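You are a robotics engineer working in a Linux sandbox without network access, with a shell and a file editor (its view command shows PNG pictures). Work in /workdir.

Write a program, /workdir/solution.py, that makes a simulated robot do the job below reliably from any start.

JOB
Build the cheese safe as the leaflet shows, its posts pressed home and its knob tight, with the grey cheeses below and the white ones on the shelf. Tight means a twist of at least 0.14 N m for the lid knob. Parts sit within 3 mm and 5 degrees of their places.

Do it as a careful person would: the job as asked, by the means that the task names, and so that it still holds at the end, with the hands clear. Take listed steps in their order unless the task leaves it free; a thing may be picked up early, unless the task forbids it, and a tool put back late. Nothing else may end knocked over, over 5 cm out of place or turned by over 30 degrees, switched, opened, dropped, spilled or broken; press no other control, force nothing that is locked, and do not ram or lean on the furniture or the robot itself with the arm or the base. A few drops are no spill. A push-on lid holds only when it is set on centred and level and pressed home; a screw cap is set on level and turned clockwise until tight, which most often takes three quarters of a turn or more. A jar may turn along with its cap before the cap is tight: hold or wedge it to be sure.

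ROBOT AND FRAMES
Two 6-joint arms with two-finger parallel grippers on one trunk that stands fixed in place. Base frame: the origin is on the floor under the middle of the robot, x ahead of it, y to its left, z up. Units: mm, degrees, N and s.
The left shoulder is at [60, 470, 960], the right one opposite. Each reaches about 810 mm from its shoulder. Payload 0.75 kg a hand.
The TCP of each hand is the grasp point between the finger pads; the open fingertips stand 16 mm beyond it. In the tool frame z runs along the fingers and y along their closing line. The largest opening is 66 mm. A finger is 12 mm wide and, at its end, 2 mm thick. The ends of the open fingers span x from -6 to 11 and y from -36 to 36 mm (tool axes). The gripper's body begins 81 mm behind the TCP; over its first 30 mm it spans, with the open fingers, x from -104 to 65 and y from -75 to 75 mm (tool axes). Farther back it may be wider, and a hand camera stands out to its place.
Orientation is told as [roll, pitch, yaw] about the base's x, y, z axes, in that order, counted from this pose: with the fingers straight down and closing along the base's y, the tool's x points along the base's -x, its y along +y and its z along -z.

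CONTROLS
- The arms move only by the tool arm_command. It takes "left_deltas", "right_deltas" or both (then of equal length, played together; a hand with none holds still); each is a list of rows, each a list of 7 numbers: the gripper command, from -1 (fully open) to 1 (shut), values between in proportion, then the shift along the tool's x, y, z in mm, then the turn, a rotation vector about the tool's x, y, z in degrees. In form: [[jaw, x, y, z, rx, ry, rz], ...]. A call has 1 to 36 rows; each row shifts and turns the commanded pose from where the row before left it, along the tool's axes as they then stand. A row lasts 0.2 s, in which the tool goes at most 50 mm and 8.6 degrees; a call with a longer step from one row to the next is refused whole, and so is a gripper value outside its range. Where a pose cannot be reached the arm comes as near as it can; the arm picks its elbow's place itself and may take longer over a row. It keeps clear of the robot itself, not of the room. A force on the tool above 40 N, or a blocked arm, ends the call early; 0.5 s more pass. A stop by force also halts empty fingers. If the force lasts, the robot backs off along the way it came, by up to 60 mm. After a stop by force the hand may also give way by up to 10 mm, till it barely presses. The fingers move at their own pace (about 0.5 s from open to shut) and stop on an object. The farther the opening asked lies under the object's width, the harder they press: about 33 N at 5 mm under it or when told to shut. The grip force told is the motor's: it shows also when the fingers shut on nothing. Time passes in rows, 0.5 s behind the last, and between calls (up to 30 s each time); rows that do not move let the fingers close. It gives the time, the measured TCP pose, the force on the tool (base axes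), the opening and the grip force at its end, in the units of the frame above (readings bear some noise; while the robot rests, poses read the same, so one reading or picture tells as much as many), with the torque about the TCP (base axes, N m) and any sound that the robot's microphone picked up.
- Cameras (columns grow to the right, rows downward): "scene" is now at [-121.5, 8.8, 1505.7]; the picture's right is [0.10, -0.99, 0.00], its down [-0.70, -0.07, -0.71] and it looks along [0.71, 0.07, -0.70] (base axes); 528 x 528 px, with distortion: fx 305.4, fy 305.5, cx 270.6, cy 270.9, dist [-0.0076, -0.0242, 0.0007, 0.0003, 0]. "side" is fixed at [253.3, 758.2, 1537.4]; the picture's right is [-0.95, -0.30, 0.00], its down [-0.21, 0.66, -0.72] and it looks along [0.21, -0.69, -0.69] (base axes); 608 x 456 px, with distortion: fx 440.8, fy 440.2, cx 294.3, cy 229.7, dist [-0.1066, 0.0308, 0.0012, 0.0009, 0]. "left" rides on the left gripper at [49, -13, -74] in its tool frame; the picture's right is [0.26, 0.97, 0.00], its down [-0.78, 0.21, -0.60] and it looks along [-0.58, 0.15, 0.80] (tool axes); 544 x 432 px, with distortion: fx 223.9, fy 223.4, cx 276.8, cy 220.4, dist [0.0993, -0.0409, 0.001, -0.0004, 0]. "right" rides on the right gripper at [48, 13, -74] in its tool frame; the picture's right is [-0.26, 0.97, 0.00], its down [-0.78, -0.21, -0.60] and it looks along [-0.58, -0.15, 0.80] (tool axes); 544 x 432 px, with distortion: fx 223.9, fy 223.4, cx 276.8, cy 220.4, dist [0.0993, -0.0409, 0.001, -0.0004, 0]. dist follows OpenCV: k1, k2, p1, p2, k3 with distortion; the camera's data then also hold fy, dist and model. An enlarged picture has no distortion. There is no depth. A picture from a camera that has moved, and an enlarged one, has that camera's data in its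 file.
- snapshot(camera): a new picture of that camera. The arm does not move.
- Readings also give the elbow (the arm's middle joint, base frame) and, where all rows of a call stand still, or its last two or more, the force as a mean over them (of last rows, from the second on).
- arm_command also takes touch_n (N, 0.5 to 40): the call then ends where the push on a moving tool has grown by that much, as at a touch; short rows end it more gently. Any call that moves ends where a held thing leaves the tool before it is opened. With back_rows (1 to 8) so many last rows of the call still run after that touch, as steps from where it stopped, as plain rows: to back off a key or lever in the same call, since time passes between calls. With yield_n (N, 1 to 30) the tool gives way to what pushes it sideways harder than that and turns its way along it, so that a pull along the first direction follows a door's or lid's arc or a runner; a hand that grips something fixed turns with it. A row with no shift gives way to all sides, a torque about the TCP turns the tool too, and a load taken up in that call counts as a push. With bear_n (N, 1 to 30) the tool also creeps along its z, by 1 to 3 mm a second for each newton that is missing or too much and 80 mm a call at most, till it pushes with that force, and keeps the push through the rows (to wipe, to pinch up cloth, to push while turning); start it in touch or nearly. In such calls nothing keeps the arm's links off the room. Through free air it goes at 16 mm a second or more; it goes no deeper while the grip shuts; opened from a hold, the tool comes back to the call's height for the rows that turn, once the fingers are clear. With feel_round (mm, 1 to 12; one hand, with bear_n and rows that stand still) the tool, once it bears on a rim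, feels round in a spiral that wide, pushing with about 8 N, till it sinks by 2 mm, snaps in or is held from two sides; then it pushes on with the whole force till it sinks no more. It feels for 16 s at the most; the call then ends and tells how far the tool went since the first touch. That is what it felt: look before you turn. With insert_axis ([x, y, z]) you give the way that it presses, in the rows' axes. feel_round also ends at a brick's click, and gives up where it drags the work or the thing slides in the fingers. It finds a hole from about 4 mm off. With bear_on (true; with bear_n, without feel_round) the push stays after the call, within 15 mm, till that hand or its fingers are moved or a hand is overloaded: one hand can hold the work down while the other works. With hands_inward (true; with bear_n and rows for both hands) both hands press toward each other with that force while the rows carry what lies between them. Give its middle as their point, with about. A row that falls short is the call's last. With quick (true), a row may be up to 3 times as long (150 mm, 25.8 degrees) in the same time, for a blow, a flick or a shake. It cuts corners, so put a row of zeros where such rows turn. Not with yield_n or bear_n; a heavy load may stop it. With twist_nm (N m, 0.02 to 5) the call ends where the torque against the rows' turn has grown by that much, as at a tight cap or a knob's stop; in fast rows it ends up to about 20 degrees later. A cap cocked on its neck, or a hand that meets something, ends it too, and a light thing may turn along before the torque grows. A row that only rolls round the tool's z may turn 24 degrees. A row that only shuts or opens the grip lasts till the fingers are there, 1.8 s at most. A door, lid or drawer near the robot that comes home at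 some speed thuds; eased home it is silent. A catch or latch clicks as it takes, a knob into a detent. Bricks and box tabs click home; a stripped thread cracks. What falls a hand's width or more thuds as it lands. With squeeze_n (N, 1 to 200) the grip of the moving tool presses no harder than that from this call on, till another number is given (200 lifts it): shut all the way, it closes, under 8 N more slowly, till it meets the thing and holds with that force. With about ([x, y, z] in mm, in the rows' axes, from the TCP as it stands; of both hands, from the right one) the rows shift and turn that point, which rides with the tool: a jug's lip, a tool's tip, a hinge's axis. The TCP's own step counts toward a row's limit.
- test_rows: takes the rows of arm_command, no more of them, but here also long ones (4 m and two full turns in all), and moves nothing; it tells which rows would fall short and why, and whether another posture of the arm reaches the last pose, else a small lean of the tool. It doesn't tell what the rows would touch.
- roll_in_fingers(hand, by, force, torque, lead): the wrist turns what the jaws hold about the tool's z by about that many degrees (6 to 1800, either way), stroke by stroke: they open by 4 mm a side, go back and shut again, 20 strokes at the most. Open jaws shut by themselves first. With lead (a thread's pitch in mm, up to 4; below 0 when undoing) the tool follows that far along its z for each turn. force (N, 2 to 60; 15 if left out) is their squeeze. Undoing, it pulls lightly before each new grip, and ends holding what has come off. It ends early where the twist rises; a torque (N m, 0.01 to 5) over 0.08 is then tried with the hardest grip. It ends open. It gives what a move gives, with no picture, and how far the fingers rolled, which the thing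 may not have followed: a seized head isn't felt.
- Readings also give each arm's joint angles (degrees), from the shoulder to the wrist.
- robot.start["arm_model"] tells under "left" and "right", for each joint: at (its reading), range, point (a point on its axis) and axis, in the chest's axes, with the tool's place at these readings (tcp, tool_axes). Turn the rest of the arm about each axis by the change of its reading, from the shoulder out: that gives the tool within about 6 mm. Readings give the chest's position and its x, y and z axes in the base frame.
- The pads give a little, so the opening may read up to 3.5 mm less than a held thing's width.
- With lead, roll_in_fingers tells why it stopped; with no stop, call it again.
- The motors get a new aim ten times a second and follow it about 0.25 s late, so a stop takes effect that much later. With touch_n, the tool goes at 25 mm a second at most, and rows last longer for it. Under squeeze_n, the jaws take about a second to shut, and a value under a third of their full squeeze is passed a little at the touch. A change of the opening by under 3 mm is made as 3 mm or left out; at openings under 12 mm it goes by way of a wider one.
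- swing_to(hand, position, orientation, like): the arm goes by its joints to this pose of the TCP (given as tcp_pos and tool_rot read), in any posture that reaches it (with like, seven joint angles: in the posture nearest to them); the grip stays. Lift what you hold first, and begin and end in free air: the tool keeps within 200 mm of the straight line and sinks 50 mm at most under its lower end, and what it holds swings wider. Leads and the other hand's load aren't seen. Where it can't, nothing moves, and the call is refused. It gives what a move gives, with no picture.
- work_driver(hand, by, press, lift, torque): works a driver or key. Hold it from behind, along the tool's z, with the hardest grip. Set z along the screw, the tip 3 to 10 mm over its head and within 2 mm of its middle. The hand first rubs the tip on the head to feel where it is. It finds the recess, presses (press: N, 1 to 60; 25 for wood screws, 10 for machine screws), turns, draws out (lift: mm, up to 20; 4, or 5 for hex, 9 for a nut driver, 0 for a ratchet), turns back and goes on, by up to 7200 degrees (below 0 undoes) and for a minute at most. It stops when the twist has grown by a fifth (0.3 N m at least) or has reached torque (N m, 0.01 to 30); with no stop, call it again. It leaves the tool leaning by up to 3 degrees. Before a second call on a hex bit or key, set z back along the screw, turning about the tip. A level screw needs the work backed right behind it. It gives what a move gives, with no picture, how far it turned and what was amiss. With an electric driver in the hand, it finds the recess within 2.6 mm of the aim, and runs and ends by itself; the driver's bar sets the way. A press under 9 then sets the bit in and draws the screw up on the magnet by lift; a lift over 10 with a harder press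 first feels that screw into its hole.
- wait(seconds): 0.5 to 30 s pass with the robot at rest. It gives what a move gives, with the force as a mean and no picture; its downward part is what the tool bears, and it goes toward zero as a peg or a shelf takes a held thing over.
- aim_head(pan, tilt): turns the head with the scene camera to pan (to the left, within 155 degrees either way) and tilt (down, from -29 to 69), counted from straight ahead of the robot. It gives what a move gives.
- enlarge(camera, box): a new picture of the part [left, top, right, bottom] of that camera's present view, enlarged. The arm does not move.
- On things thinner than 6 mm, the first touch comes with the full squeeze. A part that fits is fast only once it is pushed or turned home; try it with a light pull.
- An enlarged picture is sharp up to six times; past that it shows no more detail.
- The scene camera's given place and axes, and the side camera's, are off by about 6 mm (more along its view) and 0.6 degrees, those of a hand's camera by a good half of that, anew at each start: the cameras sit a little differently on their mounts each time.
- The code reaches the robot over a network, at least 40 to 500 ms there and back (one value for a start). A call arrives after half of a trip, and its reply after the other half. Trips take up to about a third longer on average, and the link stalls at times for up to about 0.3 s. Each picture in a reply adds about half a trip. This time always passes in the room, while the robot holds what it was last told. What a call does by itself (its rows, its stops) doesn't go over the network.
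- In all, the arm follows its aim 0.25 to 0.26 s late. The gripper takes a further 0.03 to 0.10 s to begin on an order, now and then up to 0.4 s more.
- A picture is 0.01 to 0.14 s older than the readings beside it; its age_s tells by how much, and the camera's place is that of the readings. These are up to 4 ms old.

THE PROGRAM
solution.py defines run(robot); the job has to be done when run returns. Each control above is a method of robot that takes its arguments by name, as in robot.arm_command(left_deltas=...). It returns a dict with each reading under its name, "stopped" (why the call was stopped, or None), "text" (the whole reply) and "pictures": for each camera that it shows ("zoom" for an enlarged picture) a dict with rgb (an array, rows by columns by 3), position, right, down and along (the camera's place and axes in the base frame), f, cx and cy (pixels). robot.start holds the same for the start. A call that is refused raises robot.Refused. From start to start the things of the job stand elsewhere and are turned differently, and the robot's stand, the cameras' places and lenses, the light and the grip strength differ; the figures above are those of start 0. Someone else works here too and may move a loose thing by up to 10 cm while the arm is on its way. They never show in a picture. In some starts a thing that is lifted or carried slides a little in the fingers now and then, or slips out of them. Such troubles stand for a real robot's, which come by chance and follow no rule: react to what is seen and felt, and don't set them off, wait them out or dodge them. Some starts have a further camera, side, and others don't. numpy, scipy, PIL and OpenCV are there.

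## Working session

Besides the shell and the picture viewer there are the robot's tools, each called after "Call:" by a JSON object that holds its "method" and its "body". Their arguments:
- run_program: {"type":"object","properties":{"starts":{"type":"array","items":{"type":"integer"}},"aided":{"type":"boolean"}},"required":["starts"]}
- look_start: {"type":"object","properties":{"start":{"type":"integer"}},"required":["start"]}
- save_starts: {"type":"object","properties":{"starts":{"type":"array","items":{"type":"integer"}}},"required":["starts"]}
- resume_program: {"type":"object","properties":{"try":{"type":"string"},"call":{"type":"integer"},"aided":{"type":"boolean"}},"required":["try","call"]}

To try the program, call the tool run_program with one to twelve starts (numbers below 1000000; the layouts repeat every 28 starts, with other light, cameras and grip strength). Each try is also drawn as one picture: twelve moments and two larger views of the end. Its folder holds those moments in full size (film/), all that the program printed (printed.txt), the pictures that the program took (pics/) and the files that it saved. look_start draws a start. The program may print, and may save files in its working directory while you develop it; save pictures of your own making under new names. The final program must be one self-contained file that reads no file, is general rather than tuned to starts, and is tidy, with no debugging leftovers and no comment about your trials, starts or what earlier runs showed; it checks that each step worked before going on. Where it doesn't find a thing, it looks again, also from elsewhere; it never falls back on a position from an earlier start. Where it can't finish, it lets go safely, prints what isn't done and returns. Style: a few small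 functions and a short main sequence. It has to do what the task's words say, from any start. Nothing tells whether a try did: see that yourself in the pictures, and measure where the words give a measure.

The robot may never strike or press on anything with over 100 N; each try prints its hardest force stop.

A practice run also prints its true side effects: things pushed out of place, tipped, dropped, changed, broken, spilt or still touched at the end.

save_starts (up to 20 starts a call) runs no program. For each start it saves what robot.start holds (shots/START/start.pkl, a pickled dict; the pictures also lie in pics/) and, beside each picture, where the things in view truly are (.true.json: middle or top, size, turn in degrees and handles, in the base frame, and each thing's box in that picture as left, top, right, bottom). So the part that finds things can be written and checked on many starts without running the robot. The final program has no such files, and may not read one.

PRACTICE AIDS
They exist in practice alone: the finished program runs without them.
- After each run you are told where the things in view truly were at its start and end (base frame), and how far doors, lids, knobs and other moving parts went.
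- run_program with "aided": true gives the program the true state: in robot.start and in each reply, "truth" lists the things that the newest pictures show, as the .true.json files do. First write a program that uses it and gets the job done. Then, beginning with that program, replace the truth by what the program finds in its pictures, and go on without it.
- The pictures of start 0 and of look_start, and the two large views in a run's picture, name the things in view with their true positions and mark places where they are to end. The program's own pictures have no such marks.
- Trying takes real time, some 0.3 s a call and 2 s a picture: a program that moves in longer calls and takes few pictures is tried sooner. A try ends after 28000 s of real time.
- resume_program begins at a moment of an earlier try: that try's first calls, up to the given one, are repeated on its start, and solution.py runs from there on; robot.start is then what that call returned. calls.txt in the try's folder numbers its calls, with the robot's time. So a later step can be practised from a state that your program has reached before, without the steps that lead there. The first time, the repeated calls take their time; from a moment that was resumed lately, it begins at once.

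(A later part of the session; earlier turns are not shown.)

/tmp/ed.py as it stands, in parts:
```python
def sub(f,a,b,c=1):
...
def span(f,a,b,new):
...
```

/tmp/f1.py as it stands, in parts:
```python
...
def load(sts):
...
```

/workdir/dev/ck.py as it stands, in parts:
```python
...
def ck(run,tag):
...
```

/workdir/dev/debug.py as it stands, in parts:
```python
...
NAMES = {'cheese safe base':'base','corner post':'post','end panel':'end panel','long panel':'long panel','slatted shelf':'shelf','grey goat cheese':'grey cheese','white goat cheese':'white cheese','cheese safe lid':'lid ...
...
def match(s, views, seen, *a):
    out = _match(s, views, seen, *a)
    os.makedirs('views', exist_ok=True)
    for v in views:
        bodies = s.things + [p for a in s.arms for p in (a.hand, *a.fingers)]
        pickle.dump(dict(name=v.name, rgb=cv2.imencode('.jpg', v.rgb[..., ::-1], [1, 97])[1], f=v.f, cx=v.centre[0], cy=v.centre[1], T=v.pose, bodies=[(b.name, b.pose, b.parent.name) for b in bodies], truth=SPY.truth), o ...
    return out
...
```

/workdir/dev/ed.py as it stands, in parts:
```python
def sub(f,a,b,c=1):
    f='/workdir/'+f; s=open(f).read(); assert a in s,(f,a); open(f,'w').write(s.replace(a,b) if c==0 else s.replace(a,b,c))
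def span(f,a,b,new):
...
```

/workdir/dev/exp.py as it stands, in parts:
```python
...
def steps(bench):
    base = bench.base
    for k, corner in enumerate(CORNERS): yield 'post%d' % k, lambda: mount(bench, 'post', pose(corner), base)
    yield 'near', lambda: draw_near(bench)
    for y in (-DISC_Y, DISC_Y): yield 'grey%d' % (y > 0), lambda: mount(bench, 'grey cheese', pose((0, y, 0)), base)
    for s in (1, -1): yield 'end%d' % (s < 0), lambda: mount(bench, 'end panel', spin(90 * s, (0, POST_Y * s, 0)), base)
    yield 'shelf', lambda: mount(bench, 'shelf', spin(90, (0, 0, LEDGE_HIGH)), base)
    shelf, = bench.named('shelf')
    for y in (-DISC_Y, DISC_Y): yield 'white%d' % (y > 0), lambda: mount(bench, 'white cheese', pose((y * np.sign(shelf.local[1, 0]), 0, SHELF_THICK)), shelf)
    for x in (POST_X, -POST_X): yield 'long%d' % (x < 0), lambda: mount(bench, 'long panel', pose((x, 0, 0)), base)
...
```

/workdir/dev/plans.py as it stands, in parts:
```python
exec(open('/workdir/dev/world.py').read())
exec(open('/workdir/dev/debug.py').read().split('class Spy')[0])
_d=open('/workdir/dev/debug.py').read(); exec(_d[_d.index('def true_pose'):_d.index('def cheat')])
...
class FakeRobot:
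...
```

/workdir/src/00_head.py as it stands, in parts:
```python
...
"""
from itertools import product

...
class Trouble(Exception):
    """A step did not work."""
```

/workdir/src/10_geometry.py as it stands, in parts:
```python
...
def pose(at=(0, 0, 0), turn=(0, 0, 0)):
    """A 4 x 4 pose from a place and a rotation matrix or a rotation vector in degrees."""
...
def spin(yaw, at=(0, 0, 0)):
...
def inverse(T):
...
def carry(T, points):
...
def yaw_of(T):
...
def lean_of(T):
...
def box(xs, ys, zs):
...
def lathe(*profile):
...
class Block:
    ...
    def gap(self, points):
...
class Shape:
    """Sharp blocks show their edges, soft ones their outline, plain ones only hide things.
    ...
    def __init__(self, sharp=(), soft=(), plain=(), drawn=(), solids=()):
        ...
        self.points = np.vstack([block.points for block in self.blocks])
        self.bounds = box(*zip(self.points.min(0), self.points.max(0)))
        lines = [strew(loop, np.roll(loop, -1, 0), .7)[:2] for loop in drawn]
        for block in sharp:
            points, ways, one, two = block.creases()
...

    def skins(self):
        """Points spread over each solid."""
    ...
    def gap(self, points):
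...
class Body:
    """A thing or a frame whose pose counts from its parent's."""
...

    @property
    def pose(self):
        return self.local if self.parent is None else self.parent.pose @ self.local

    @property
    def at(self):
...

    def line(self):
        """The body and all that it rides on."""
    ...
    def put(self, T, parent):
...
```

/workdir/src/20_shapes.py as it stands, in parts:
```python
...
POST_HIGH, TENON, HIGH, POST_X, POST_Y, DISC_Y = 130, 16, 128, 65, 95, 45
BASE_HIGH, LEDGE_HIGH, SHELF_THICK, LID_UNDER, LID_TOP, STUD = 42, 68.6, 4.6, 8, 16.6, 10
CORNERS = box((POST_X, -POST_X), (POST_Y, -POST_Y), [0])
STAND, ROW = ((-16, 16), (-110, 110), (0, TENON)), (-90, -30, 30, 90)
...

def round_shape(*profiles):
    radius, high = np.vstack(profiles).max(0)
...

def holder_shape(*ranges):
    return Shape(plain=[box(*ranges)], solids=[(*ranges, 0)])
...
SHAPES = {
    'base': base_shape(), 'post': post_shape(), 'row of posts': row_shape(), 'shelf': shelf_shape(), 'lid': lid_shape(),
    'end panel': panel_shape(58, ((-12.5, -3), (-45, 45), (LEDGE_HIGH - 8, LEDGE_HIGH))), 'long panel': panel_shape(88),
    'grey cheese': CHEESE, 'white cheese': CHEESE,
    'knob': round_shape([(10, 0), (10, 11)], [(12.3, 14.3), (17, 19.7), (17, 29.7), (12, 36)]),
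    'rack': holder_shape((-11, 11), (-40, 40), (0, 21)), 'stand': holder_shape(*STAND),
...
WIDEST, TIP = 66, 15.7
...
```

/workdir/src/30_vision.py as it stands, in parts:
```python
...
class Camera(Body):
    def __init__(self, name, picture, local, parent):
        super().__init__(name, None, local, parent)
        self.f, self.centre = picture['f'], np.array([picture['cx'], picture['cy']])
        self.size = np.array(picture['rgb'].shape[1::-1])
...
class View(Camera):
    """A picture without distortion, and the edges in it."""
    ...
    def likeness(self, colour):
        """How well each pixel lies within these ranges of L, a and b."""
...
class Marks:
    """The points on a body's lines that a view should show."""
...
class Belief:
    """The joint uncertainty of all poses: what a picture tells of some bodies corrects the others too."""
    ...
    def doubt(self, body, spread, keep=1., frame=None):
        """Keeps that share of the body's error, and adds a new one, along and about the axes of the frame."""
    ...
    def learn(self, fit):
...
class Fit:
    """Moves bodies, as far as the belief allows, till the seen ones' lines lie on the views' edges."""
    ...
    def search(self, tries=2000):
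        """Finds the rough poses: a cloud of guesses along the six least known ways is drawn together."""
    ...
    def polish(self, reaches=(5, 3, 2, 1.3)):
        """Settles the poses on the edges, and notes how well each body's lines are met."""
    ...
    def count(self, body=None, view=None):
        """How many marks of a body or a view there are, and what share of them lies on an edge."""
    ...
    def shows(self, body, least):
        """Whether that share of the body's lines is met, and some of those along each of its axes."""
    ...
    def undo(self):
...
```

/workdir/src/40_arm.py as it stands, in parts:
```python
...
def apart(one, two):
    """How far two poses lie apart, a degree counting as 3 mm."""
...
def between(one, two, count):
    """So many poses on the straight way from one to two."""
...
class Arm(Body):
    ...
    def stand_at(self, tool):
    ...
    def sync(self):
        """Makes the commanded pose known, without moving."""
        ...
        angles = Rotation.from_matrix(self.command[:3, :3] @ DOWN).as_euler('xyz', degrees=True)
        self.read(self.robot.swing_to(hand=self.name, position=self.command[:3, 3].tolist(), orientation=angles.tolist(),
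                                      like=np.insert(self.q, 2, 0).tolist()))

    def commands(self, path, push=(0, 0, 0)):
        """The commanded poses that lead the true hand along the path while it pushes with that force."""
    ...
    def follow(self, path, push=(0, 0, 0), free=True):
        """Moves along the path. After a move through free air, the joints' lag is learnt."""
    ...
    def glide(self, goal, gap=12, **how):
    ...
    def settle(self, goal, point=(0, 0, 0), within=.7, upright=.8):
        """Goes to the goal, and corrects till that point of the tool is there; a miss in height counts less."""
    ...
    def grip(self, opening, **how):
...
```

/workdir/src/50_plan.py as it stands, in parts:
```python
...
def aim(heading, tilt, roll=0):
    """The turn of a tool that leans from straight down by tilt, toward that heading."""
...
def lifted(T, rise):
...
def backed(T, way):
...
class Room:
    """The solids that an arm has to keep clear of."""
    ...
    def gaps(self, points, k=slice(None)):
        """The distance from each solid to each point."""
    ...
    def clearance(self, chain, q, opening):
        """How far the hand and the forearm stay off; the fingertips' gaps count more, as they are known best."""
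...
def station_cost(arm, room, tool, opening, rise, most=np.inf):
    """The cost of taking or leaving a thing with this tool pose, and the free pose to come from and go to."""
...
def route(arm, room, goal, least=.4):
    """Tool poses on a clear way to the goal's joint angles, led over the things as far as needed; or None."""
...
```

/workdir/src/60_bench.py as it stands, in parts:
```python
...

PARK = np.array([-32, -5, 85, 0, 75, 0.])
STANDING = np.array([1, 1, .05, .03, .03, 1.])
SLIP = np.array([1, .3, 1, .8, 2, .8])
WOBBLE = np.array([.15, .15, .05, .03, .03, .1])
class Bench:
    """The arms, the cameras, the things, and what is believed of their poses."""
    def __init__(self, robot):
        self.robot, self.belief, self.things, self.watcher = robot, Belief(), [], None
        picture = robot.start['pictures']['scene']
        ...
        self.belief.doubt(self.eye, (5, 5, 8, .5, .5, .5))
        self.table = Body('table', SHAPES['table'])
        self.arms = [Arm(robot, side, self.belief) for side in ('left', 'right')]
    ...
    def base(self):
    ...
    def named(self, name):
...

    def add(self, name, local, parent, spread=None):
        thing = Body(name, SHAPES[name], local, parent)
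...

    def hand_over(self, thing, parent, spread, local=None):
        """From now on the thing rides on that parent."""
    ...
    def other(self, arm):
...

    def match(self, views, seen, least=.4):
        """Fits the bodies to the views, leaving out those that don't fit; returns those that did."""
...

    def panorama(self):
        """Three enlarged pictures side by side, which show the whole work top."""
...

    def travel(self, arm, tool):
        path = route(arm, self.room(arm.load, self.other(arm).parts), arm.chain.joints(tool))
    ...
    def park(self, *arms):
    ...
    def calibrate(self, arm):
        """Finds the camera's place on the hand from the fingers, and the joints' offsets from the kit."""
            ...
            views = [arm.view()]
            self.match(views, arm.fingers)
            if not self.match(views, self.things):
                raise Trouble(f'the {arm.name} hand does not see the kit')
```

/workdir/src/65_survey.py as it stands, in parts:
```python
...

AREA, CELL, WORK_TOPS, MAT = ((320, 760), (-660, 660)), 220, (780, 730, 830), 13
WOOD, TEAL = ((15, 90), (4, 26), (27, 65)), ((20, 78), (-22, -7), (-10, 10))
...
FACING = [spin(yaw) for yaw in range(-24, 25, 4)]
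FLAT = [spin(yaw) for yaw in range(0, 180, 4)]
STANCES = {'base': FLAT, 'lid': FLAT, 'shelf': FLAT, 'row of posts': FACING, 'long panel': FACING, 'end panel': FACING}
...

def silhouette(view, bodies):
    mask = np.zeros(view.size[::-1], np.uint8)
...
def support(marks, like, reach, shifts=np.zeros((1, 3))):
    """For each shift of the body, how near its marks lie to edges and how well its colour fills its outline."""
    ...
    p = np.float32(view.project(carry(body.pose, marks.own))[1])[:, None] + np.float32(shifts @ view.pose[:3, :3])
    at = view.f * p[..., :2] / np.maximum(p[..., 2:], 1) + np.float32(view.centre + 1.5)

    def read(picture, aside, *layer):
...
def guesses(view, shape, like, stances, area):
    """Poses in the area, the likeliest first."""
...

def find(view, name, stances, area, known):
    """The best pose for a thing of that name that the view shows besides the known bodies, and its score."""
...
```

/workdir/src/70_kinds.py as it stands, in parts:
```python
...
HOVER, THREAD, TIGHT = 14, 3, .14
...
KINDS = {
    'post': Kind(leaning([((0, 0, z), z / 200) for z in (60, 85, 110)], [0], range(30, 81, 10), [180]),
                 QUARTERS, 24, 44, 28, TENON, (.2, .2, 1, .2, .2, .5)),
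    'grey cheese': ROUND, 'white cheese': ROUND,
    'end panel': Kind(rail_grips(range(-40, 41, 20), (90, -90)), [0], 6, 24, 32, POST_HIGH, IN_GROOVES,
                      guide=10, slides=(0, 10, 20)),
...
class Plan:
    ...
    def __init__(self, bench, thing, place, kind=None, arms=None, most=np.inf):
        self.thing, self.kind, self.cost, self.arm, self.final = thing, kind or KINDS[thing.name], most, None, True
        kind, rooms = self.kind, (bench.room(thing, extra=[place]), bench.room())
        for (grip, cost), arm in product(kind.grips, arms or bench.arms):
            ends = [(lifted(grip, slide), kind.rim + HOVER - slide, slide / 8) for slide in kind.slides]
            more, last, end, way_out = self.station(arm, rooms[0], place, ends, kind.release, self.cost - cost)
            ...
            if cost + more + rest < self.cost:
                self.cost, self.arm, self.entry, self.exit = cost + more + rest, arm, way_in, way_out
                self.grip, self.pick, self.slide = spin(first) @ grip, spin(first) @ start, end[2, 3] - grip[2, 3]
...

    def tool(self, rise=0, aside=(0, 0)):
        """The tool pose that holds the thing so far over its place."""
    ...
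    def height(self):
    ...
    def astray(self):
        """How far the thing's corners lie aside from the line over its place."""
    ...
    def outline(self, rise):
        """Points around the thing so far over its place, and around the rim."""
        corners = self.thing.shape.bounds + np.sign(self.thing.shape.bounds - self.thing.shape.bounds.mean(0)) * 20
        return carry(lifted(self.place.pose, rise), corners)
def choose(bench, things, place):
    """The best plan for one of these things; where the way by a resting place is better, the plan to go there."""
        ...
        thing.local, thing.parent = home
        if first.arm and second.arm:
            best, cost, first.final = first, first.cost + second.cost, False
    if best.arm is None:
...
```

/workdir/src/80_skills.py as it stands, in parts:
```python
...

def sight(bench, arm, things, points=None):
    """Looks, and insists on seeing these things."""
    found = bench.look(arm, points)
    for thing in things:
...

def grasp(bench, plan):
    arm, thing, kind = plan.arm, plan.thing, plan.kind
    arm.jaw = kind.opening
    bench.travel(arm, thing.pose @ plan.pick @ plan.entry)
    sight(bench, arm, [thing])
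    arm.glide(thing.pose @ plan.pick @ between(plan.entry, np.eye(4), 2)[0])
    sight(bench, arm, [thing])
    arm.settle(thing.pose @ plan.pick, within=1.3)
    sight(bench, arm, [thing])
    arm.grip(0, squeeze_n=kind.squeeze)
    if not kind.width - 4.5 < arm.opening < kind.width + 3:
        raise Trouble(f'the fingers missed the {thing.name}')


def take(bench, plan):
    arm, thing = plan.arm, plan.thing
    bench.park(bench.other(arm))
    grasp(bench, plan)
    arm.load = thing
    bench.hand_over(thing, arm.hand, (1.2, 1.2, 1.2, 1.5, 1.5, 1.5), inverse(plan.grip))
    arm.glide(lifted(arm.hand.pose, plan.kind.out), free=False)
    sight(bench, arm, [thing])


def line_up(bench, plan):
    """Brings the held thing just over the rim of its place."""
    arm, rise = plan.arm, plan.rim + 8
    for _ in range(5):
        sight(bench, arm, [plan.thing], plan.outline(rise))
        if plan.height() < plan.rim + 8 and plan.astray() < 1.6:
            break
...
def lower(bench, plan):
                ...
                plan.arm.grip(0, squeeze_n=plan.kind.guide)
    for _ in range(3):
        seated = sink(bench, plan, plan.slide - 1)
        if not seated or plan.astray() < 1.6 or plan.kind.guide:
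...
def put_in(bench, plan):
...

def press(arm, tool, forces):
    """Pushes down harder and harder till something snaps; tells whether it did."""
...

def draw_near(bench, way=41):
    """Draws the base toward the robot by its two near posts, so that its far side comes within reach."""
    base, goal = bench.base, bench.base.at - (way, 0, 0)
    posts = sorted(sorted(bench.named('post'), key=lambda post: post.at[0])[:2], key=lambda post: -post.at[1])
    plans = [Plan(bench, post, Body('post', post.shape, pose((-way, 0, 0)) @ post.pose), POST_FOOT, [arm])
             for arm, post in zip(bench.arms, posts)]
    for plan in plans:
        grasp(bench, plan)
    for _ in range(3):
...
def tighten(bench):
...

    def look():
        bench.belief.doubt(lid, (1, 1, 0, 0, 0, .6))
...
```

```bash
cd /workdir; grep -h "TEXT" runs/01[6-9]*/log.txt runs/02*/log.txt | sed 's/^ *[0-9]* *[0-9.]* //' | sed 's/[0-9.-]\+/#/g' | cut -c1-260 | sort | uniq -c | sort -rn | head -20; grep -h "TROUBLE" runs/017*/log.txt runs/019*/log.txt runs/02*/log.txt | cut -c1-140
```

```text
     57 TEXT arm_command None ['heard: snap'] 'snap'
      1 TEXT swing_to None ['stops so far: #, the hardest at # N'] None
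      1 TEXT arm_command stopped in row # (left hand): the held thing left the tool; the commanded pose is now the measured one ['heard: thud', 'stopped in row # (left hand): the held thing left the tool; the commanded pose is now the measured one'] 'thud'
      1 TEXT arm_command stopped in row # (left hand): the force on the tool passed its limit at # N (the readings are from after the stop); the commanded pose is now the measured one ['stops so far: #, the hardest at # N', 'stopped in row # (left hand): the force on 
      1 TEXT arm_command None ['left hand out of reach, approached as far as the arm can: row # (row #: joint # at its end (# is at the shoulder); short by # mm and # degrees)'] None
      1 TEXT arm_command None ["left hand out of reach, approached as far as the arm can: row # (row #: the arm can't take that pose from this posture; short by # mm and # degrees)"] None
 348  572.7 TROUBLE there is no clear way plan.slide))
 328  536.2 TROUBLE stopped in row 31 (left hand): the held thing left the tool; the commanded pose is now the measured one e(arm, self.room
 662 1002.0 TROUBLE the shelf does not go in Traceback (most recent call last):
 338  574.0 TROUBLE there is no clear way n(bench, plan)
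 703 1201.1 TROUBLE the shelf does not go in Traceback (most recent call last):
 692 1020.6 TROUBLE the shelf does not go in Traceback (most recent call last):
 335  566.9 TROUBLE there is no clear way n(bench, plan)
 304  503.1 TROUBLE the fingers missed the grey cheese Traceback (most recent call last):
 766 1416.0 TROUBLE the fingers missed the lid Traceback (most recent call last):
 761 1407.6 TROUBLE the lid is not where it was Traceback (most recent call last):
```

```bash
cd /workdir; for r in runs/017*; do echo $r; awk '/STEP post/{p=1} /STEP near/{p=0} p' $r/log.txt | grep "REL\|snap\|> press\|'push': (0, 0, -[0-9][0-9]\|'push': (0, 0, -8\|LEFT" | awk '/REL/{last=$0; next} /> press/{sub(/.*\) /,"",last); printf "%s ", last; next} /snap/{printf "SNAP "; next} /push/{s=$0; sub(/.* F /,"",s); sub(/ op.*push.: \(0, 0,/,"",s); sub(/\).*/,"",s); n=split(s,a,/ +/); printf "%s/%s ", a[n-1], a[n]; next} /LEFT/{sub(/.*LEFT post/,""); print "->", $0}'; done | sed 's/  */ /g' | cut -c1-150
```

```text
runs/017_start0
[-0.28 0.27 0.85 0.15 -0.15 -0.07] 7.5]/-8 13.1]/-14 9.3]/-19 SNAP ]/-24 -> [ 0.02 0.02 -0.49 0. 0.01 0.09]
[ 0.62 -0.19 3.28 -0.13 -0.33 -0. ] ]/-8 6.3]/-14 16.8]/-19 17.4]/-24 -> [ 0.08 -0.02 0.69 0.06 0.01 0.05]
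[-0.34 -0.25 0.85 -0.13 0.18 -0.25] 8.7]/-8 SNAP 14.5]/-14 -> [-0.05 0.02 -0.26 0.03 -0.02 -0.12]
[ 0.14 -0.11 1.15 -0.41 -0.48 0.15] 4.3]/-8 13.3]/-14 9.8]/-19 SNAP 20.2]/-24 -> [ 0.06 -0.02 -0.16 0.05 -0.07 0.74]
runs/017_start1
[ 0.49 0.48 1.02 -0.52 0.16 -0.22] 10.4]/-8 SNAP ]/-14 -> [ 0.06 0.01 -0.33 0.05 0.06 -0.21]
[-0.02 0.46 0.65 -0.9 0.14 0.06] 3.6]/-8 14.3]/-14 SNAP 16.8]/-19 -> [-0.04 -0.02 -0.4 -0.01 -0.01 0.11]
[ 0.08 0.7 1.1 -0.02 -0.51 0.05] SNAP 10.8]/-8 -> [ 0.07 0.09 -0.01 0.02 -0.07 -0.19]
[-0.49 0.54 1.25 -0.04 -0.05 -0.26] 10.5]/-8 13.2]/-14 14.7]/-19 SNAP ]/-24 -> [-0.05 0.07 0.11 -0.06 -0.16 -0.33]
runs/017_start2
[ 0.32 0.26 0.95 -1.22 -0.28 -0.02] 7.5]/-8 6.7]/-14 14.7]/-19 11.7]/-24 -> [-0. -0.07 0.68 0.03 -0.06 -0.08]
[ 0.51 0.29 1.61 -0.5 -0.25 0.77] 7.6]/-8 11.4]/-14 SNAP 16.9]/-19 -> [ 0.1 0.05 -0.47 0.07 0.07 -0.03]
[-0.61 0.41 0.76 0.09 -0.08 0.26] 10.4]/-8 12.2]/-14 SNAP 16.4]/-19 -> [-0.14 0.06 -0.42 0.06 -0.1 -0.51]
[-0.5 -0.17 1.8 -0.51 -0.08 -0.15] 8.7]/-8 14.6]/-14 9.4]/-19 SNAP 19.3]/-24 -> [0.05 0.03 0.19 0.02 0.1 0.14]
runs/017_start22
[ 0.04 0.26 1.74 0.1 -0.22 0.21] 8.8]/-8 12.6]/-14 ]/-19 18.6]/-24 -> [-0.05 0.03 0.9 -0.08 -0.05 0.15]
[ 0.01 -0.02 1.05 -0.66 -0.09 -0.08] 9.1]/-8 5.3]/-14 SNAP ]/-19 -> [ 0.05 0.09 -0.5 0.08 0.04 -0.04]
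[-0.51 0.26 1.08 0.23 0.14 -0.04] 10.1]/-8 13.3]/-14 ]/-19 13.2]/-24 -> [-0.24 -0.07 1.06 0.15 -0.14 -0.12]
[-0.23 -0.07 1.04 0.01 0.23 0.08] ]/-8 7.4]/-14 SNAP 15.8]/-19 -> [-0.01 -0.04 -0.18 0.08 -0.06 -0.1 ]
runs/017_start3
[ 0.32 0.38 0.83 -0.3 0.21 -0.47] SNAP 9.3]/-8 -> [-0.02 -0.02 -0.26 0.02 0.04 -0.29]
[ 0.15 -0.41 2.67 0.29 -0.15 0.17] 9.4]/-8 6.7]/-14 16.8]/-19 SNAP 18.7]/-24 -> [ 0.13 -0.05 -0.36 0.1 0.02 -0.28]
[-0.5 0.53 1.04 -0.34 -0.03 -0.18] 9.6]/-8 SNAP ]/-14 -> [-0.17 0.03 -0.11 0.02 -0.15 -0.19]
[-0.71 -0.39 2.08 0.07 -0.04 0.24] 7.4]/-8 12.2]/-14 17.1]/-19 SNAP 20.3]/-24 -> [ 0.07 -0.06 0.27 0.07 0.03 -0.32]
runs/017_start4
[-0.22 0.37 1.23 0.18 0.17 -0.66] 6.2]/-8 10.2]/-14 9.9]/-19 17.8]/-24 -> [ 0.12 0.07 0.88 -0.01 0.02 0.98]
[-0.17 -0.45 0.76 0.82 0.47 0.24] 4.1]/-8 11.3]/-14 10.1]/-19 SNAP 18.5]/-24 -> [ 0.13 0.03 -0.38 0.12 -0. -0.1 ]
[-0.11 0.15 1.12 0.44 0.07 0.35] 7.2]/-8 11.7]/-14 SNAP ]/-19 -> [-0.15 -0.01 -0.04 0.01 -0.09 -0.26]
[-0.04 -0.32 1.91 0.11 0.06 -0.07] 8.7]/-8 13.6]/-14 SNAP 17.9]/-19 -> [ 0.01 -0.02 0.26 0.12 0.07 -0.05]
runs/017_start6
[ 0.07 0.16 1.52 -0.83 -0. -0.29] 7.4]/-8 13.4]/-14 15.4]/-19 SNAP 19.8]/-24 -> [-0.04 -0.07 0.02 0.11 0.03 0.11]
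[ 0.68 -0.22 2.76 -0.62 -0.4 -0.15] 7.8]/-8 SNAP 12.6]/-14 -> [ 0.06 -0.05 -0.64 0.2 0.02 -0.71]
[ 0.25 0.08 0.23 -0.52 -0.03 -0.16] 8.1]/-8 12.5]/-14 14.8]/-19 ]/-24 -> [-0.02 -0.05 0.82 -0.19 -0.05 -0.59]
[ 0.15 -0.2 1.9 -0.34 0.11 0.28] 10.5]/-8 SNAP 14.6]/-14 -> [ 0.06 -0.05 0.38 0.24 0.18 -0.72]
runs/017_start7
[ 0.14 0.4 0.79 -0.47 0.52 -0.14] 3.9]/-8 7.7]/-14 SNAP 15.4]/-19 -> [ 0. 0.06 -0.44 -0.1 0.03 -0.02]
[ 0.49 -0.27 0.98 -0.35 0.1 0.71] 9.3]/-8 ]/-14 17.2]/-19 SNAP 20.3]/-24 -> [-0.01 0.02 -0.38 0.13 0. 0.34]
[-0.68 0.35 1.17 -0.85 0.1 -0.1 ] 11.2]/-8 7.4]/-14 SNAP 19.3]/-19 -> [-0.15 0. -0.07 -0.01 -0.09 -0.37]
[-0.08 -0.18 1.68 -0.63 -0.35 0.03] 9.4]/-8 15.3]/-14 SNAP 17.1]/-19 -> [ 0. -0.02 0.25 0.07 0.07 -0.27]
```

```bash
cd /workdir; cp -r src old/src_021; cat > /tmp/e.py <<'E'
exec(open('/workdir/dev/ed.py').read())
# ---- shapes
span('src/20_shapes.py','def round_shape','def holder_shape','''def round_shape(*profiles, drawn=()):
    radius, high = np.vstack(profiles).max(0)
    return Shape(soft=[lathe(*profile) for profile in profiles], drawn=drawn,
                 solids=[((-radius, radius), (-radius, radius), (0, high), radius)])


''')
sub('src/10_geometry.py',"        self.bounds = box(*zip(self.points.min(0), self.points.max(0)))\n","        self.bounds = box(*zip(self.points.min(0), self.points.max(0)))\n        self.middle = self.bounds.mean(0)\n")
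sub('src/10_geometry.py','''    def line(self):''','''    @property
    def centre(self):
        return carry(self.pose, self.shape.middle)

    def line(self):''')
sub('src/30_vision.py',"self.f, self.centre = ","self.f, self.axis = ")
for f in ('src/30_vision.py','src/65_survey.py','dev/debug.py'):
    s=open('/workdir/'+f).read(); s=s.replace('self.centre','self.axis').replace('view.centre','view.axis').replace('v.centre','v.axis'); open('/workdir/'+f,'w').write(s)
# ---- arm
span('src/40_arm.py','        self.read(self.robot.swing_to','    def commands','''        with suppress(self.robot.Refused):
            self.read(self.robot.swing_to(hand=self.name, position=self.command[:3, 3].tolist(),
                                          orientation=angles.tolist(), like=np.insert(self.q, 2, 0).tolist()))

''')
sub('src/00_head.py','from itertools import product','from contextlib import suppress\nfrom itertools import product')
# ---- bench
sub('src/60_bench.py',"self.robot, self.belief, self.things, self.watcher = robot, Belief(), [], None","self.robot, self.belief, self.watcher, self.plan = robot, Belief(), None, None\n        self.things, self.lost, self.mounted, self.shunned = [], [], [], []")
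sub('src/60_bench.py',"self.table = Body('table', SHAPES['table'])","self.table = Body('table', SHAPES['table'], pose((0, 0, WORK_TOP)))")
sub('src/60_bench.py',"PARK = np.array([-32, -5, 85, 0, 75, 0.])","PARK, WORK_TOP = np.array([-32, -5, 85, 0, 75, 0.]), 780")
span('src/60_bench.py','    def add(','    def hand_over','''    def add(self, name, local, parent):
        self.things.append(Body(name, SHAPES[name], local, parent))
        return self.things[-1]

''')
span('src/60_bench.py','    def match(','    def panorama','''    def bodies(self):
        """All that may hide a thing."""
        return [thing for thing in self.things if thing not in self.lost] + [part for arm in self.arms for part in arm.parts]

    def match(self, views, seen, least=.4):
        """Fits the bodies to the views, leaving out those that don't fit; returns those that did."""
        while True:
            fit = Fit(views, seen, self.bodies(), self.belief).search().polish()
            tried, seen = seen, [body for body in seen if fit.shows(body, least)]
            if seen and all(body in seen or fit.count(body)[0] < 25 for body in tried):
                self.belief.learn(fit)
                return seen
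            fit.undo()
            if not seen:
                return []

    def seek(self, views, thing, spread, frame=None):
        """Looks for a thing with more and more doubt of its pose; tells whether it is seen."""
        for scale, least in ((1, .7), (4, .65), (1, .45)):
            before = self.belief.cover.copy()
            self.belief.doubt(thing, scale * spread, frame=frame)
            if self.match(views, [thing], least):
                return True
            self.belief.cover = before
        return False

''')
span('src/60_bench.py','    def look(','    def travel','''    def look(self, arm, wanted=(), points=None):
        """Corrects the poses of the hand, its load and the things; the head and a watching hand look at the points."""
        views, found = [arm.view()], []
        if points is not None:
            views += [self.view(points)] + [other.view(points) for other in self.arms if other is self.watcher]
        for view in views:
            found += self.match([view], [thing for thing in self.things if thing is not arm.load])
        for thing in wanted:
            if thing is arm.load:
                if not self.seek(views, thing, SLIP, arm.pinch):
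                    raise Trouble(f'the {thing.name} is not seen in the hand')
            elif thing not in found and not self.seek(views, thing, 2 * STANDING):
                self.miss(thing)

    def miss(self, thing):
        self.lost.append(thing)
        raise Trouble(f'the {thing.name} is not where it was')

''')
sub('src/60_bench.py','''            self.match(views, arm.fingers)
            if not self.match(views, self.things):
                raise Trouble(f'the {arm.name} hand does not see the kit')
''','''            self.match(views, arm.fingers)
            if len(self.match(views, self.things)) < 3:
                raise Trouble(f'the {arm.name} hand does not see the kit')
        self.park(arm)
''')
# ---- survey
span('src/65_survey.py','AREA, CELL','def silhouette','''AREA, CELL = ((320, 760), (-660, 660)), 220
WOOD, TEAL = ((15, 90), (4, 26), (27, 65)), ((20, 78), (-22, -7), (-10, 10))
GREY, WHITE = ((18, 64), (-3, 2), (-9, 8)), ((66, 100), (-6, 4), (-4, 24))
FLAT, FACING = [spin(yaw) for yaw in range(0, 180, 4)], [spin(yaw) for yaw in range(-24, 25, 4)]


class Looks:
    """A thing's colour, how it may stand or lie, how freely it may sit otherwise, and the score that shows it."""

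    def __init__(self, colour, standing, least, lying=(), play=(0, 0, 0)):
        self.colour, self.standing, self.least, self.lying = colour, standing, least, list(lying)
        self.spread = np.array([5, 5, *play, 4]) + .02


def on_its_side(radius, middle, step):
    return [spin(yaw) @ pose((0, 0, radius), (0, 90, 0)) @ pose((0, 0, -middle)) for yaw in range(0, 360, step)]


LOOKS = {
    'base': Looks(WOOD, [lifted(T, BASE_HIGH) for T in FLAT], .33), 'lid': Looks(WOOD, FLAT, .4), 'shelf': Looks(WOOD, FLAT, .33),
    'row of posts': Looks(WOOD, FACING, .25), 'post': Looks(WOOD, [], .25, on_its_side(12, 57, 6), (1, 1, 1)),
    'long panel': Looks(TEAL, FACING, .22, play=(0, .2, 1.5)), 'end panel': Looks(TEAL, FACING, .2, play=(0, .2, 2)),
    'white cheese': Looks(WHITE, [pose()], .22, on_its_side(24.5, 16, 20), (5, 12, 12)),
    'grey cheese': Looks(GREY, [pose()], .2, on_its_side(24.5, 16, 20), (5, 12, 12)),
    'knob': Looks(WHITE, [pose()], .22, on_its_side(17, 22, 20), (1, 2, 2))}
KIT = ['lid', 'shelf', 'row of posts'] + ['long panel', 'end panel', 'white cheese', 'grey cheese'] * 2 + ['knob']


''')
span('src/65_survey.py','def find(',None,'''def find(bench, view, name, stances, spread):
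    """The best pose for a thing of that name that the view shows besides the known ones, or None."""
    shape, looks, known = SHAPES[name], LOOKS[name], bench.bodies()
    alike = [body for body in known if body.name in LOOKS and LOOKS[body.name].colour == looks.colour]
    like = np.pad(view.likeness(looks.colour) * ~silhouette(view, alike), 1)
    room, core, tried, best = Room(known + [bench.table]), np.vstack(list(shape.skins())), [], (looks.least, None)
    for T in guesses(view, shape, like, stances, AREA):
        points = carry(T, core)
        foot = points[points[:, 2] < points[:, 2].min() + 3].mean(0, keepdims=True) - (0, 0, 12)
        rests = name == 'base' or room.gaps(foot).min() == 0 and (room.gaps(points + (0, 0, 3)).min(0) == 0).mean() < .05
        if rests and all(apart(T, other) > 14 for other in tried):
            body, belief = Body(name, shape, T), Belief()
            belief.doubt(body, spread, frame=pose(body.centre))
            if Fit([view], [body], known, belief).search(600).polish().shows(body, .5):
                best = max(best, (support(Marks(view, body, known), like, 2)[0], body.pose), key=lambda found: found[0])
            tried.append(T)
        if len(tried) >= 30:
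            break
    return best[1]


def lookouts(bench):
    """Views of the work top: the head's first, then from each empty hand held high over it."""
    yield bench.panorama()
    for arm in bench.arms:
        for x, y in ((400, 330), (500, 260), (420, 70)) if arm.load is None else ():
            bench.travel(arm, pose(bench.table.at + (x, -y * arm.chain.sign, 290), aim(0, 15, 180)))
            yield arm.view()
        bench.park(arm)


def pin(bench, view, things):
    """Ties the poses of things that were just found to the view that showed them."""
    for thing in things:
        bench.belief.doubt(thing, LOOKS[thing.name].spread * (4, 4, 1, 1, 1, 1), keep=0, frame=pose(thing.centre))
    bench.belief.learn(Fit([view], things, bench.bodies(), bench.belief).polish())


def unpack(bench, name, T):
    """Adds the things that were found at that pose, with their holders."""
    local = inverse(bench.table.pose) @ T
    if name == 'row of posts':
        posts = [bench.add('post', local @ pose((0, y, TENON)), bench.table) for y in ROW]
        bench.add('stand', local, bench.table)
        return posts
    if 'panel' in name:
        bench.add('rack', spin(yaw_of(T), local[:3, 3]), bench.table)
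    return [bench.add(name, local, bench.table)]


def survey(bench):
    """Finds the base, which tells the work top's height, and then the rest of the kit."""
    wanted, bench.things = list(KIT), []
    for view in lookouts(bench):
        found = []
        for rise in () if bench.things else (0, -50, 50):
            stances = [lifted(T, WORK_TOP + rise) for T in LOOKS['base'].standing]
            T = find(bench, view, 'base', stances, (12, 12, 12, 0, 0, 4))
            if T is not None:
                bench.table.local = pose((0, 0, T[2, 3] - BASE_HIGH))
                bench.belief.doubt(bench.table, (0, 0, 10, 0, 0, 0), keep=0)
                found = unpack(bench, 'base', T)
                break
        for name in list(wanted) if bench.things else ():
            T = find(bench, view, name, [bench.table.pose @ T for T in LOOKS[name].standing], LOOKS[name].spread)
            if T is not None:
                found += unpack(bench, name, T)
                wanted.remove(name)
        if found:
            pin(bench, view, found)
        if not wanted:
            return
    raise Trouble('not found: ' + ', '.join(wanted))


def relocate(bench, thing, spots=()):
    """Finds a thing again: where it was or at one of these spots, else wherever it may stand or lie."""
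    looks, tops = LOOKS[thing.name], [(bench.table, 0), (bench.base, 0)]
    tops += [(body, {'shelf': SHELF_THICK, 'lid': LID_TOP}[body.name]) for body in bench.named('shelf') + bench.named('lid')]
    tops = [(top, z) for top, z in tops if thing not in top.line()]
    for view in lookouts(bench):
        for spot in spots:
            bench.hand_over(thing, spot.parent, (1, 1, 4, 1, 1, 1), spot.local)
            if bench.match([view], [thing], .7):
                return
        for stances, (top, z) in product((looks.standing, looks.lying), tops):
            T = find(bench, view, thing.name, [lifted(T, top.at[2] + z) for T in stances], looks.spread)
            if T is not None:
                thing.put(T, top)
                return pin(bench, view, [thing])
    raise Trouble(f'the {thing.name} is nowhere to be seen')
''')
# ---- kinds
sub('src/70_kinds.py',"            ends = [(lifted","            cost += 5 * sum(grip is other for other in bench.shunned)\n            ends = [(lifted")
sub('src/70_kinds.py',"self.thing, self.kind, self.cost, self.arm, self.final = thing, kind or KINDS[thing.name], most, None, True","self.thing, self.kind, self.cost, self.arm = thing, kind or KINDS[thing.name], most, None\n        self.origin, self.final, self.rim, self.troubles = Body(thing.name, thing.shape, thing.local, thing.parent), True, self.kind.rim, 0")
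sub('src/70_kinds.py',"self.cost, self.arm, self.entry, self.exit = cost + more + rest, arm, way_in, way_out","self.cost, self.arm, self.chosen, self.entry, self.exit = cost + more + rest, arm, grip, way_in, way_out")
span('src/70_kinds.py','    @property\n    def rim','    def tool','''    def turn_back(self):
        """From now on the thing is bound for where it came from."""
        self.place, self.exit, self.final, self.rim, self.slide = self.origin, self.entry, False, self.kind.out - 12, 0

''')
sub('src/70_kinds.py',"best, cost, first.final = first, first.cost + second.cost, False","best, cost, first.final, first.rim = first, first.cost + second.cost, False, 0")
sub('src/70_kinds.py',"self.thing.shape.bounds.mean(0)","self.thing.shape.middle")
sub('src/70_kinds.py',"        if first.arm and second.arm:","        if first.arm and second.arm and thing.parent is not spot.parent:")
# ---- skills
span('src/80_skills.py','def sight','def line_up','''def grasp(bench, plan):
    arm, thing, kind = plan.arm, plan.thing, plan.kind
    arm.jaw = kind.opening
    bench.travel(arm, thing.pose @ plan.pick @ plan.entry)
    bench.look(arm, [thing])
    arm.glide(thing.pose @ plan.pick @ between(plan.entry, np.eye(4), 2)[0])
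    bench.look(arm, [thing])
    arm.settle(thing.pose @ plan.pick, within=1.3)
    bench.look(arm, [thing])
    arm.grip(0, squeeze_n=kind.squeeze)
    if not kind.width - 4.5 < arm.opening < kind.width + 3:
        bench.miss(thing)


def take(bench, plan):
    arm, thing = plan.arm, plan.thing
    bench.park(bench.other(arm))
    grasp(bench, plan)
    rise = max(plan.kind.out, plan.rim + HOVER - plan.height() if plan.astray() < 15 else 0)
    arm.load, arm.heard, bench.plan = thing, '', plan
    bench.hand_over(thing, arm.hand, (1.2, 1.2, 1.2, 1.5, 1.5, 1.5), inverse(plan.grip))
    arm.glide(lifted(arm.hand.pose, rise), free=False)
    bench.look(arm, [thing])


''')
sub('src/80_skills.py',"sight(bench, arm, [plan.thing], plan.outline(rise))\n        if plan.height() < plan.rim","bench.look(arm, [bench.base] * (plan.final and not bench.mounted[4:]) + [plan.thing], plan.outline(rise))\n        if plan.height() < plan.rim")
sub('src/80_skills.py',"sight(bench, arm, ","bench.look(arm, ",0)
sub('src/80_skills.py',"    for _ in range(3):\n        line_up","    for _ in range(2):\n        line_up")
span('src/80_skills.py','def press(','def draw_near','''def press_home(plan):
    """Pushes the post down harder and harder till it snaps in; a fresh grip frees it where it binds."""
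    arm = plan.arm
    for _ in range(3):
        with suppress(Trouble):
            for force in range(10, 41, 6):
                if 'snap' not in arm.heard:
                    arm.follow([plan.tool(-1)] * 3, push=(0, 0, -force), free=False)
        arm.follow([plan.tool()] * 2, free=False)
        if 'snap' in arm.heard:
            return
        arm.grip(plan.kind.release)
        arm.settle(plan.tool(1))
        arm.grip(0)
    raise Trouble('the post does not snap in')


def leave(bench, plan):
    """Lets go, draws back and looks how the thing sits."""
    arm, thing = plan.arm, plan.thing
    arm.grip(plan.kind.release)
    arm.load = bench.plan = None
    bench.hand_over(thing, plan.place.parent, plan.kind.play, plan.place.local)
    arm.glide(arm.hand.pose @ plan.exit, free=False)
    bench.belief.doubt(bench.base, WOBBLE * 3)
    bench.look(arm, [thing], plan.outline(0))


def sits(thing, place):
    return np.linalg.norm(thing.centre - place.centre) < 2.2 and lean_of(thing.pose) < 4


def mount(bench, place):
    """Brings a part to its place, by way of a resting place if need be, and sets it anew if it sits badly."""
    for _ in range(3):
        spare = [thing for thing in bench.named(place.name) if thing not in bench.mounted]
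        begun = [thing for thing in spare if thing.parent is not bench.table]
        if bench.plan is None and not (begun and sits(begun[0], place) and place.name != 'post'):
            take(bench, choose(bench, begun or spare, place))
        plan = bench.plan
        if plan:
            begun = [plan.thing]
            put_in(bench, plan)
            if place.name == 'post':
                press_home(plan)
                bench.mounted.append(plan.thing)
            leave(bench, plan)
        if sits(begun[0], place):
            bench.mounted += [thing for thing in begun[:1] if thing not in bench.mounted]
            return
    raise Trouble(f'the {place.name} does not sit well')


def withdraw(bench, arm):
    """Lifts a held thing clear of the others, or draws the open hand back from them."""
    room, tool = bench.room(arm.load), arm.hand.pose
    if arm.load:
        skin, rise = carry(arm.load.pose, np.vstack(list(arm.load.shape.skins()))), 0
        while room.gap(skin + (0, 0, rise)) < 12 and arm.chain.spare(lifted(tool, rise + 4)) > 3:
            rise += 4
        arm.glide(lifted(tool, rise), free=False)
    elif room.clearance(arm.chain, arm.joints, arm.opening) < 30:
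        arm.grip(min(max(arm.jaw, arm.opening + 10), WIDEST))
        free = station_cost(arm, room, tool, arm.jaw, 0)[1]
        arm.glide(backed(tool, 50) if free is None else free, free=False)


def recover(bench):
    """Frees the hands, finds again what has moved or slipped, and puts back what can't be brought to its place."""
    plan, spots = bench.plan, []
    if plan:
        plan.troubles += 1
        plan.arm.grip(0, squeeze_n=plan.kind.squeeze)
        if plan.arm.opening < .55 * plan.kind.width:
            bench.lost.append(plan.thing)
            plan.thing.put(plan.thing.pose, bench.table)
            plan.arm.load = bench.plan = None
            spots = [plan.place, plan.origin]
    for arm in bench.arms:
        withdraw(bench, arm)
    while bench.lost:
        thing = bench.lost[0]
        bench.park(*bench.arms)
        relocate(bench, thing, spots or [Body(thing.name, thing.shape, thing.local, thing.parent)])
        bench.lost.pop(0)
    if bench.plan and plan.troubles > 1:
        put_back(bench, plan)


def put_back(bench, plan):
    bench.shunned.append(plan.chosen)
    plan.turn_back()
    put_in(bench, plan)
    leave(bench, plan)


def persist(bench, step, *details, tries=7):
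    """Does a step; when something goes wrong, sets things right and takes it up again."""
    for attempt in range(tries):
        try:
            if attempt:
                recover(bench)
            return step(bench, *details)
        except Trouble:
            if attempt == tries - 1:
                raise


''')
sub('src/80_skills.py',"def draw_near(bench, way=41):","def draw_near(bench, goal):")
sub('src/80_skills.py',"    base, goal = bench.base, bench.base.at - (way, 0, 0)\n","    base = bench.base\n")
sub('src/80_skills.py',"pose((-way, 0, 0)) @ post.pose","pose(goal - base.at) @ post.pose")
sub('src/80_skills.py',"    for plan in plans:\n        grasp(bench, plan)","    if not all(plan.arm for plan in plans):\n        raise Trouble('the near posts are out of reach')\n    for plan in plans:\n        grasp(bench, plan)")
open('/workdir/src/90_main.py','w').write('''

# ---------------------------------------------------------------- the job

def get_ready(bench):
    """Takes the hands out of the head's view, finds the kit, and learns where the hands truly are."""
    below = Room([Body('table', SHAPES['table'], pose((0, 0, min(arm.hand.at[2] for arm in bench.arms) - 70)))])
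    for arm in bench.arms:
        arm.sync()
        arm.follow(route(arm, below, PARK, least=-1))
    survey(bench)
    for arm in bench.arms:
        bench.calibrate(arm)


def steps(bench):
    """The leaflet's steps in their order: what is done, by which function, and with what."""
    def part(name, local, parent):
        return name, mount, Body(name, SHAPES[name], local, parent)

    yield 'finding the kit', get_ready
    base, (shelf,), (lid,) = bench.base, bench.named('shelf'), bench.named('lid')
    base.local = base.local @ spin(180 * (base.pose[0, 0] < 0))
    yield from (part('post', pose(corner), base) for corner in CORNERS)
    yield 'drawing the base near', draw_near, base.at - (41, 0, 0)
    yield from (part('grey cheese', pose((0, y, 0)), base) for y in (-DISC_Y, DISC_Y))
    yield from (part('end panel', spin(90 * side, (0, POST_Y * side, 0)), base) for side in (1, -1))
    yield part('shelf', spin(90, (0, 0, LEDGE_HIGH)), base)
    yield from (part('white cheese', pose((y * np.sign(shelf.local[1, 0]), 0, SHELF_THICK)), shelf) for y in (-DISC_Y, DISC_Y))
    yield from (part('long panel', pose((x, 0, 0)), base) for x in (POST_X, -POST_X))
    yield part('lid', pose((0, 0, POST_HIGH - LID_UNDER)), base)
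    yield part('knob', pose((0, 0, LID_TOP + THREAD)), lid)
    yield 'tightening the knob', tighten


def clear_hands(bench):
    """Puts back what is still held, and takes both hands away."""
    if bench.plan:
        with suppress(Trouble):
            put_back(bench, bench.plan)
    for arm in bench.arms:
        with suppress(Trouble):
            withdraw(bench, arm)
            bench.park(arm)


def run(robot):
    bench = Bench(robot)
    for what, step, *details in steps(bench):
        try:
            persist(bench, step, *details)
        except Trouble as trouble:
            print(f'Not done: {what} and all that follows ({trouble}).')
            break
    clear_hands(bench)
''')
# the base's yaw is made to face the robot when it is found, before its doubts are tied to its axes
sub('src/90_main.py',"    base.local = base.local @ spin(180 * (base.pose[0, 0] < 0))\n","")
sub('src/65_survey.py',"[spin(yaw) for yaw in range(0, 180, 4)]","[spin(yaw) for yaw in range(-88, 90, 4)]")
E
python3 /tmp/e.py; ./mk.sh; cat > /tmp/t.py <<'E'
exec(open('/workdir/dev/ck.py').read())
def loadpano(f,cam=None):
    d=pickle.load(open(f,'rb')); d['rgb']=cv2.imdecode(d['rgb'],1)[...,::-1].copy()
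    return d
_support=support
for f in sys.argv[1:]:
    d=loadpano(f); b=Bench(FakeRobot(0)); b.head.local=d['T']
    for a in b.arms: a.stand_at(a.chain.tool(PARK))
    v=View(d,b.eye); lookouts=lambda bench: iter([v]); t=time.time()
    try: survey(b)
    except Trouble as e: print(e)
    out=[]
    for th in b.things:
        tr=[x for x in d['truth'] if NAMES.get(x['name'])==th.name]
        if tr:
            e=min((th.centre-x['centre'] for x in tr),key=np.linalg.norm)
            if th.name=='base': e0=e.copy(); e0[2]-=8.5
            out.append('%s %s %.0f'%(th.name[:2],','.join('%.0f'%x for x in e-e0),lean_of(th.pose)))
    print(f[-18:-10],e0.round(),'%.0fs'%(time.time()-t),' | '.join(out))
E
export OMP_NUM_THREADS=1; (python3 /tmp/t.py pano/016_start{0,3}_start.pkl > /tmp/a.txt 2>&1 &  python3 /tmp/t.py pano/016_start{7,22}_start.pkl > /tmp/b.txt 2>&1; wait); cat /tmp/a.txt /tmp/b.txt
```

```text
6_start0 [ 10.  -1. -10.] 71s ba 0,0,8 0 | li -1,-1,4 0 | sh 1,2,-0 0 | po -9,-5,-0 0 | po -1,-0,0 0 | po -1,1,-0 0 | po -0,1,0 0 | lo -1,-0,-0 1 | en 0,0,-0 3 | wh 2,2,-1 7 | gr 4,3,-3 16 | lo 0,1,-0 0 | en -1,-0,-0 2 | wh 1,1,-1 5 | gr 17,7,-14 21 | kn -3,-0,-0 0
6_start3 [17.  4. -2.] 75s ba 0,0,8 0 | li -0,-1,4 0 | sh -1,1,-0 0 | po -1,-0,0 0 | po -2,-0,0 0 | po -3,-0,0 1 | po -2,1,0 0 | lo -1,2,-0 0 | en 0,-1,-0 1 | wh -1,1,-1 5 | gr 5,3,-2 30 | lo 2,-0,-0 1 | en -1,1,-0 3 | wh 1,2,-2 6 | gr 3,4,-1 33 | kn -0,-1,-0 0
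6_start7 [-8. -0.  0.] 73s ba 0,0,8 0 | li -2,-1,4 0 | sh 2,3,-0 0 | po -1,-0,0 0 | po -1,0,0 0 | po -1,-0,0 0 | po -8,-0,0 0 | lo 1,1,-0 0 | en -1,-1,-0 2 | wh 0,1,0 4 | gr 5,3,-1 31 | lo -2,-1,-0 1 | en 1,1,-0 1 | wh -5,-1,8 8 | gr 1,2,3 27 | kn -4,-0,-0 0
_start22 [ 4. -3.  6.] 75s ba 0,0,8 0 | li -0,-2,4 0 | sh -1,1,-0 0 | po -1,-1,0 0 | po 14,-2,0 0 | po -4,-3,-0 0 | po -8,0,0 0 | lo 1,-1,-0 0 | en 0,-1,-0 1 | wh 9,4,-11 2 | gr -1,1,-2 1 | lo -0,1,-0 1 | en 0,1,-0 4 | wh -0,1,-2 6 | gr 10,3,-3 38 | kn -1,-2,-1 1
```

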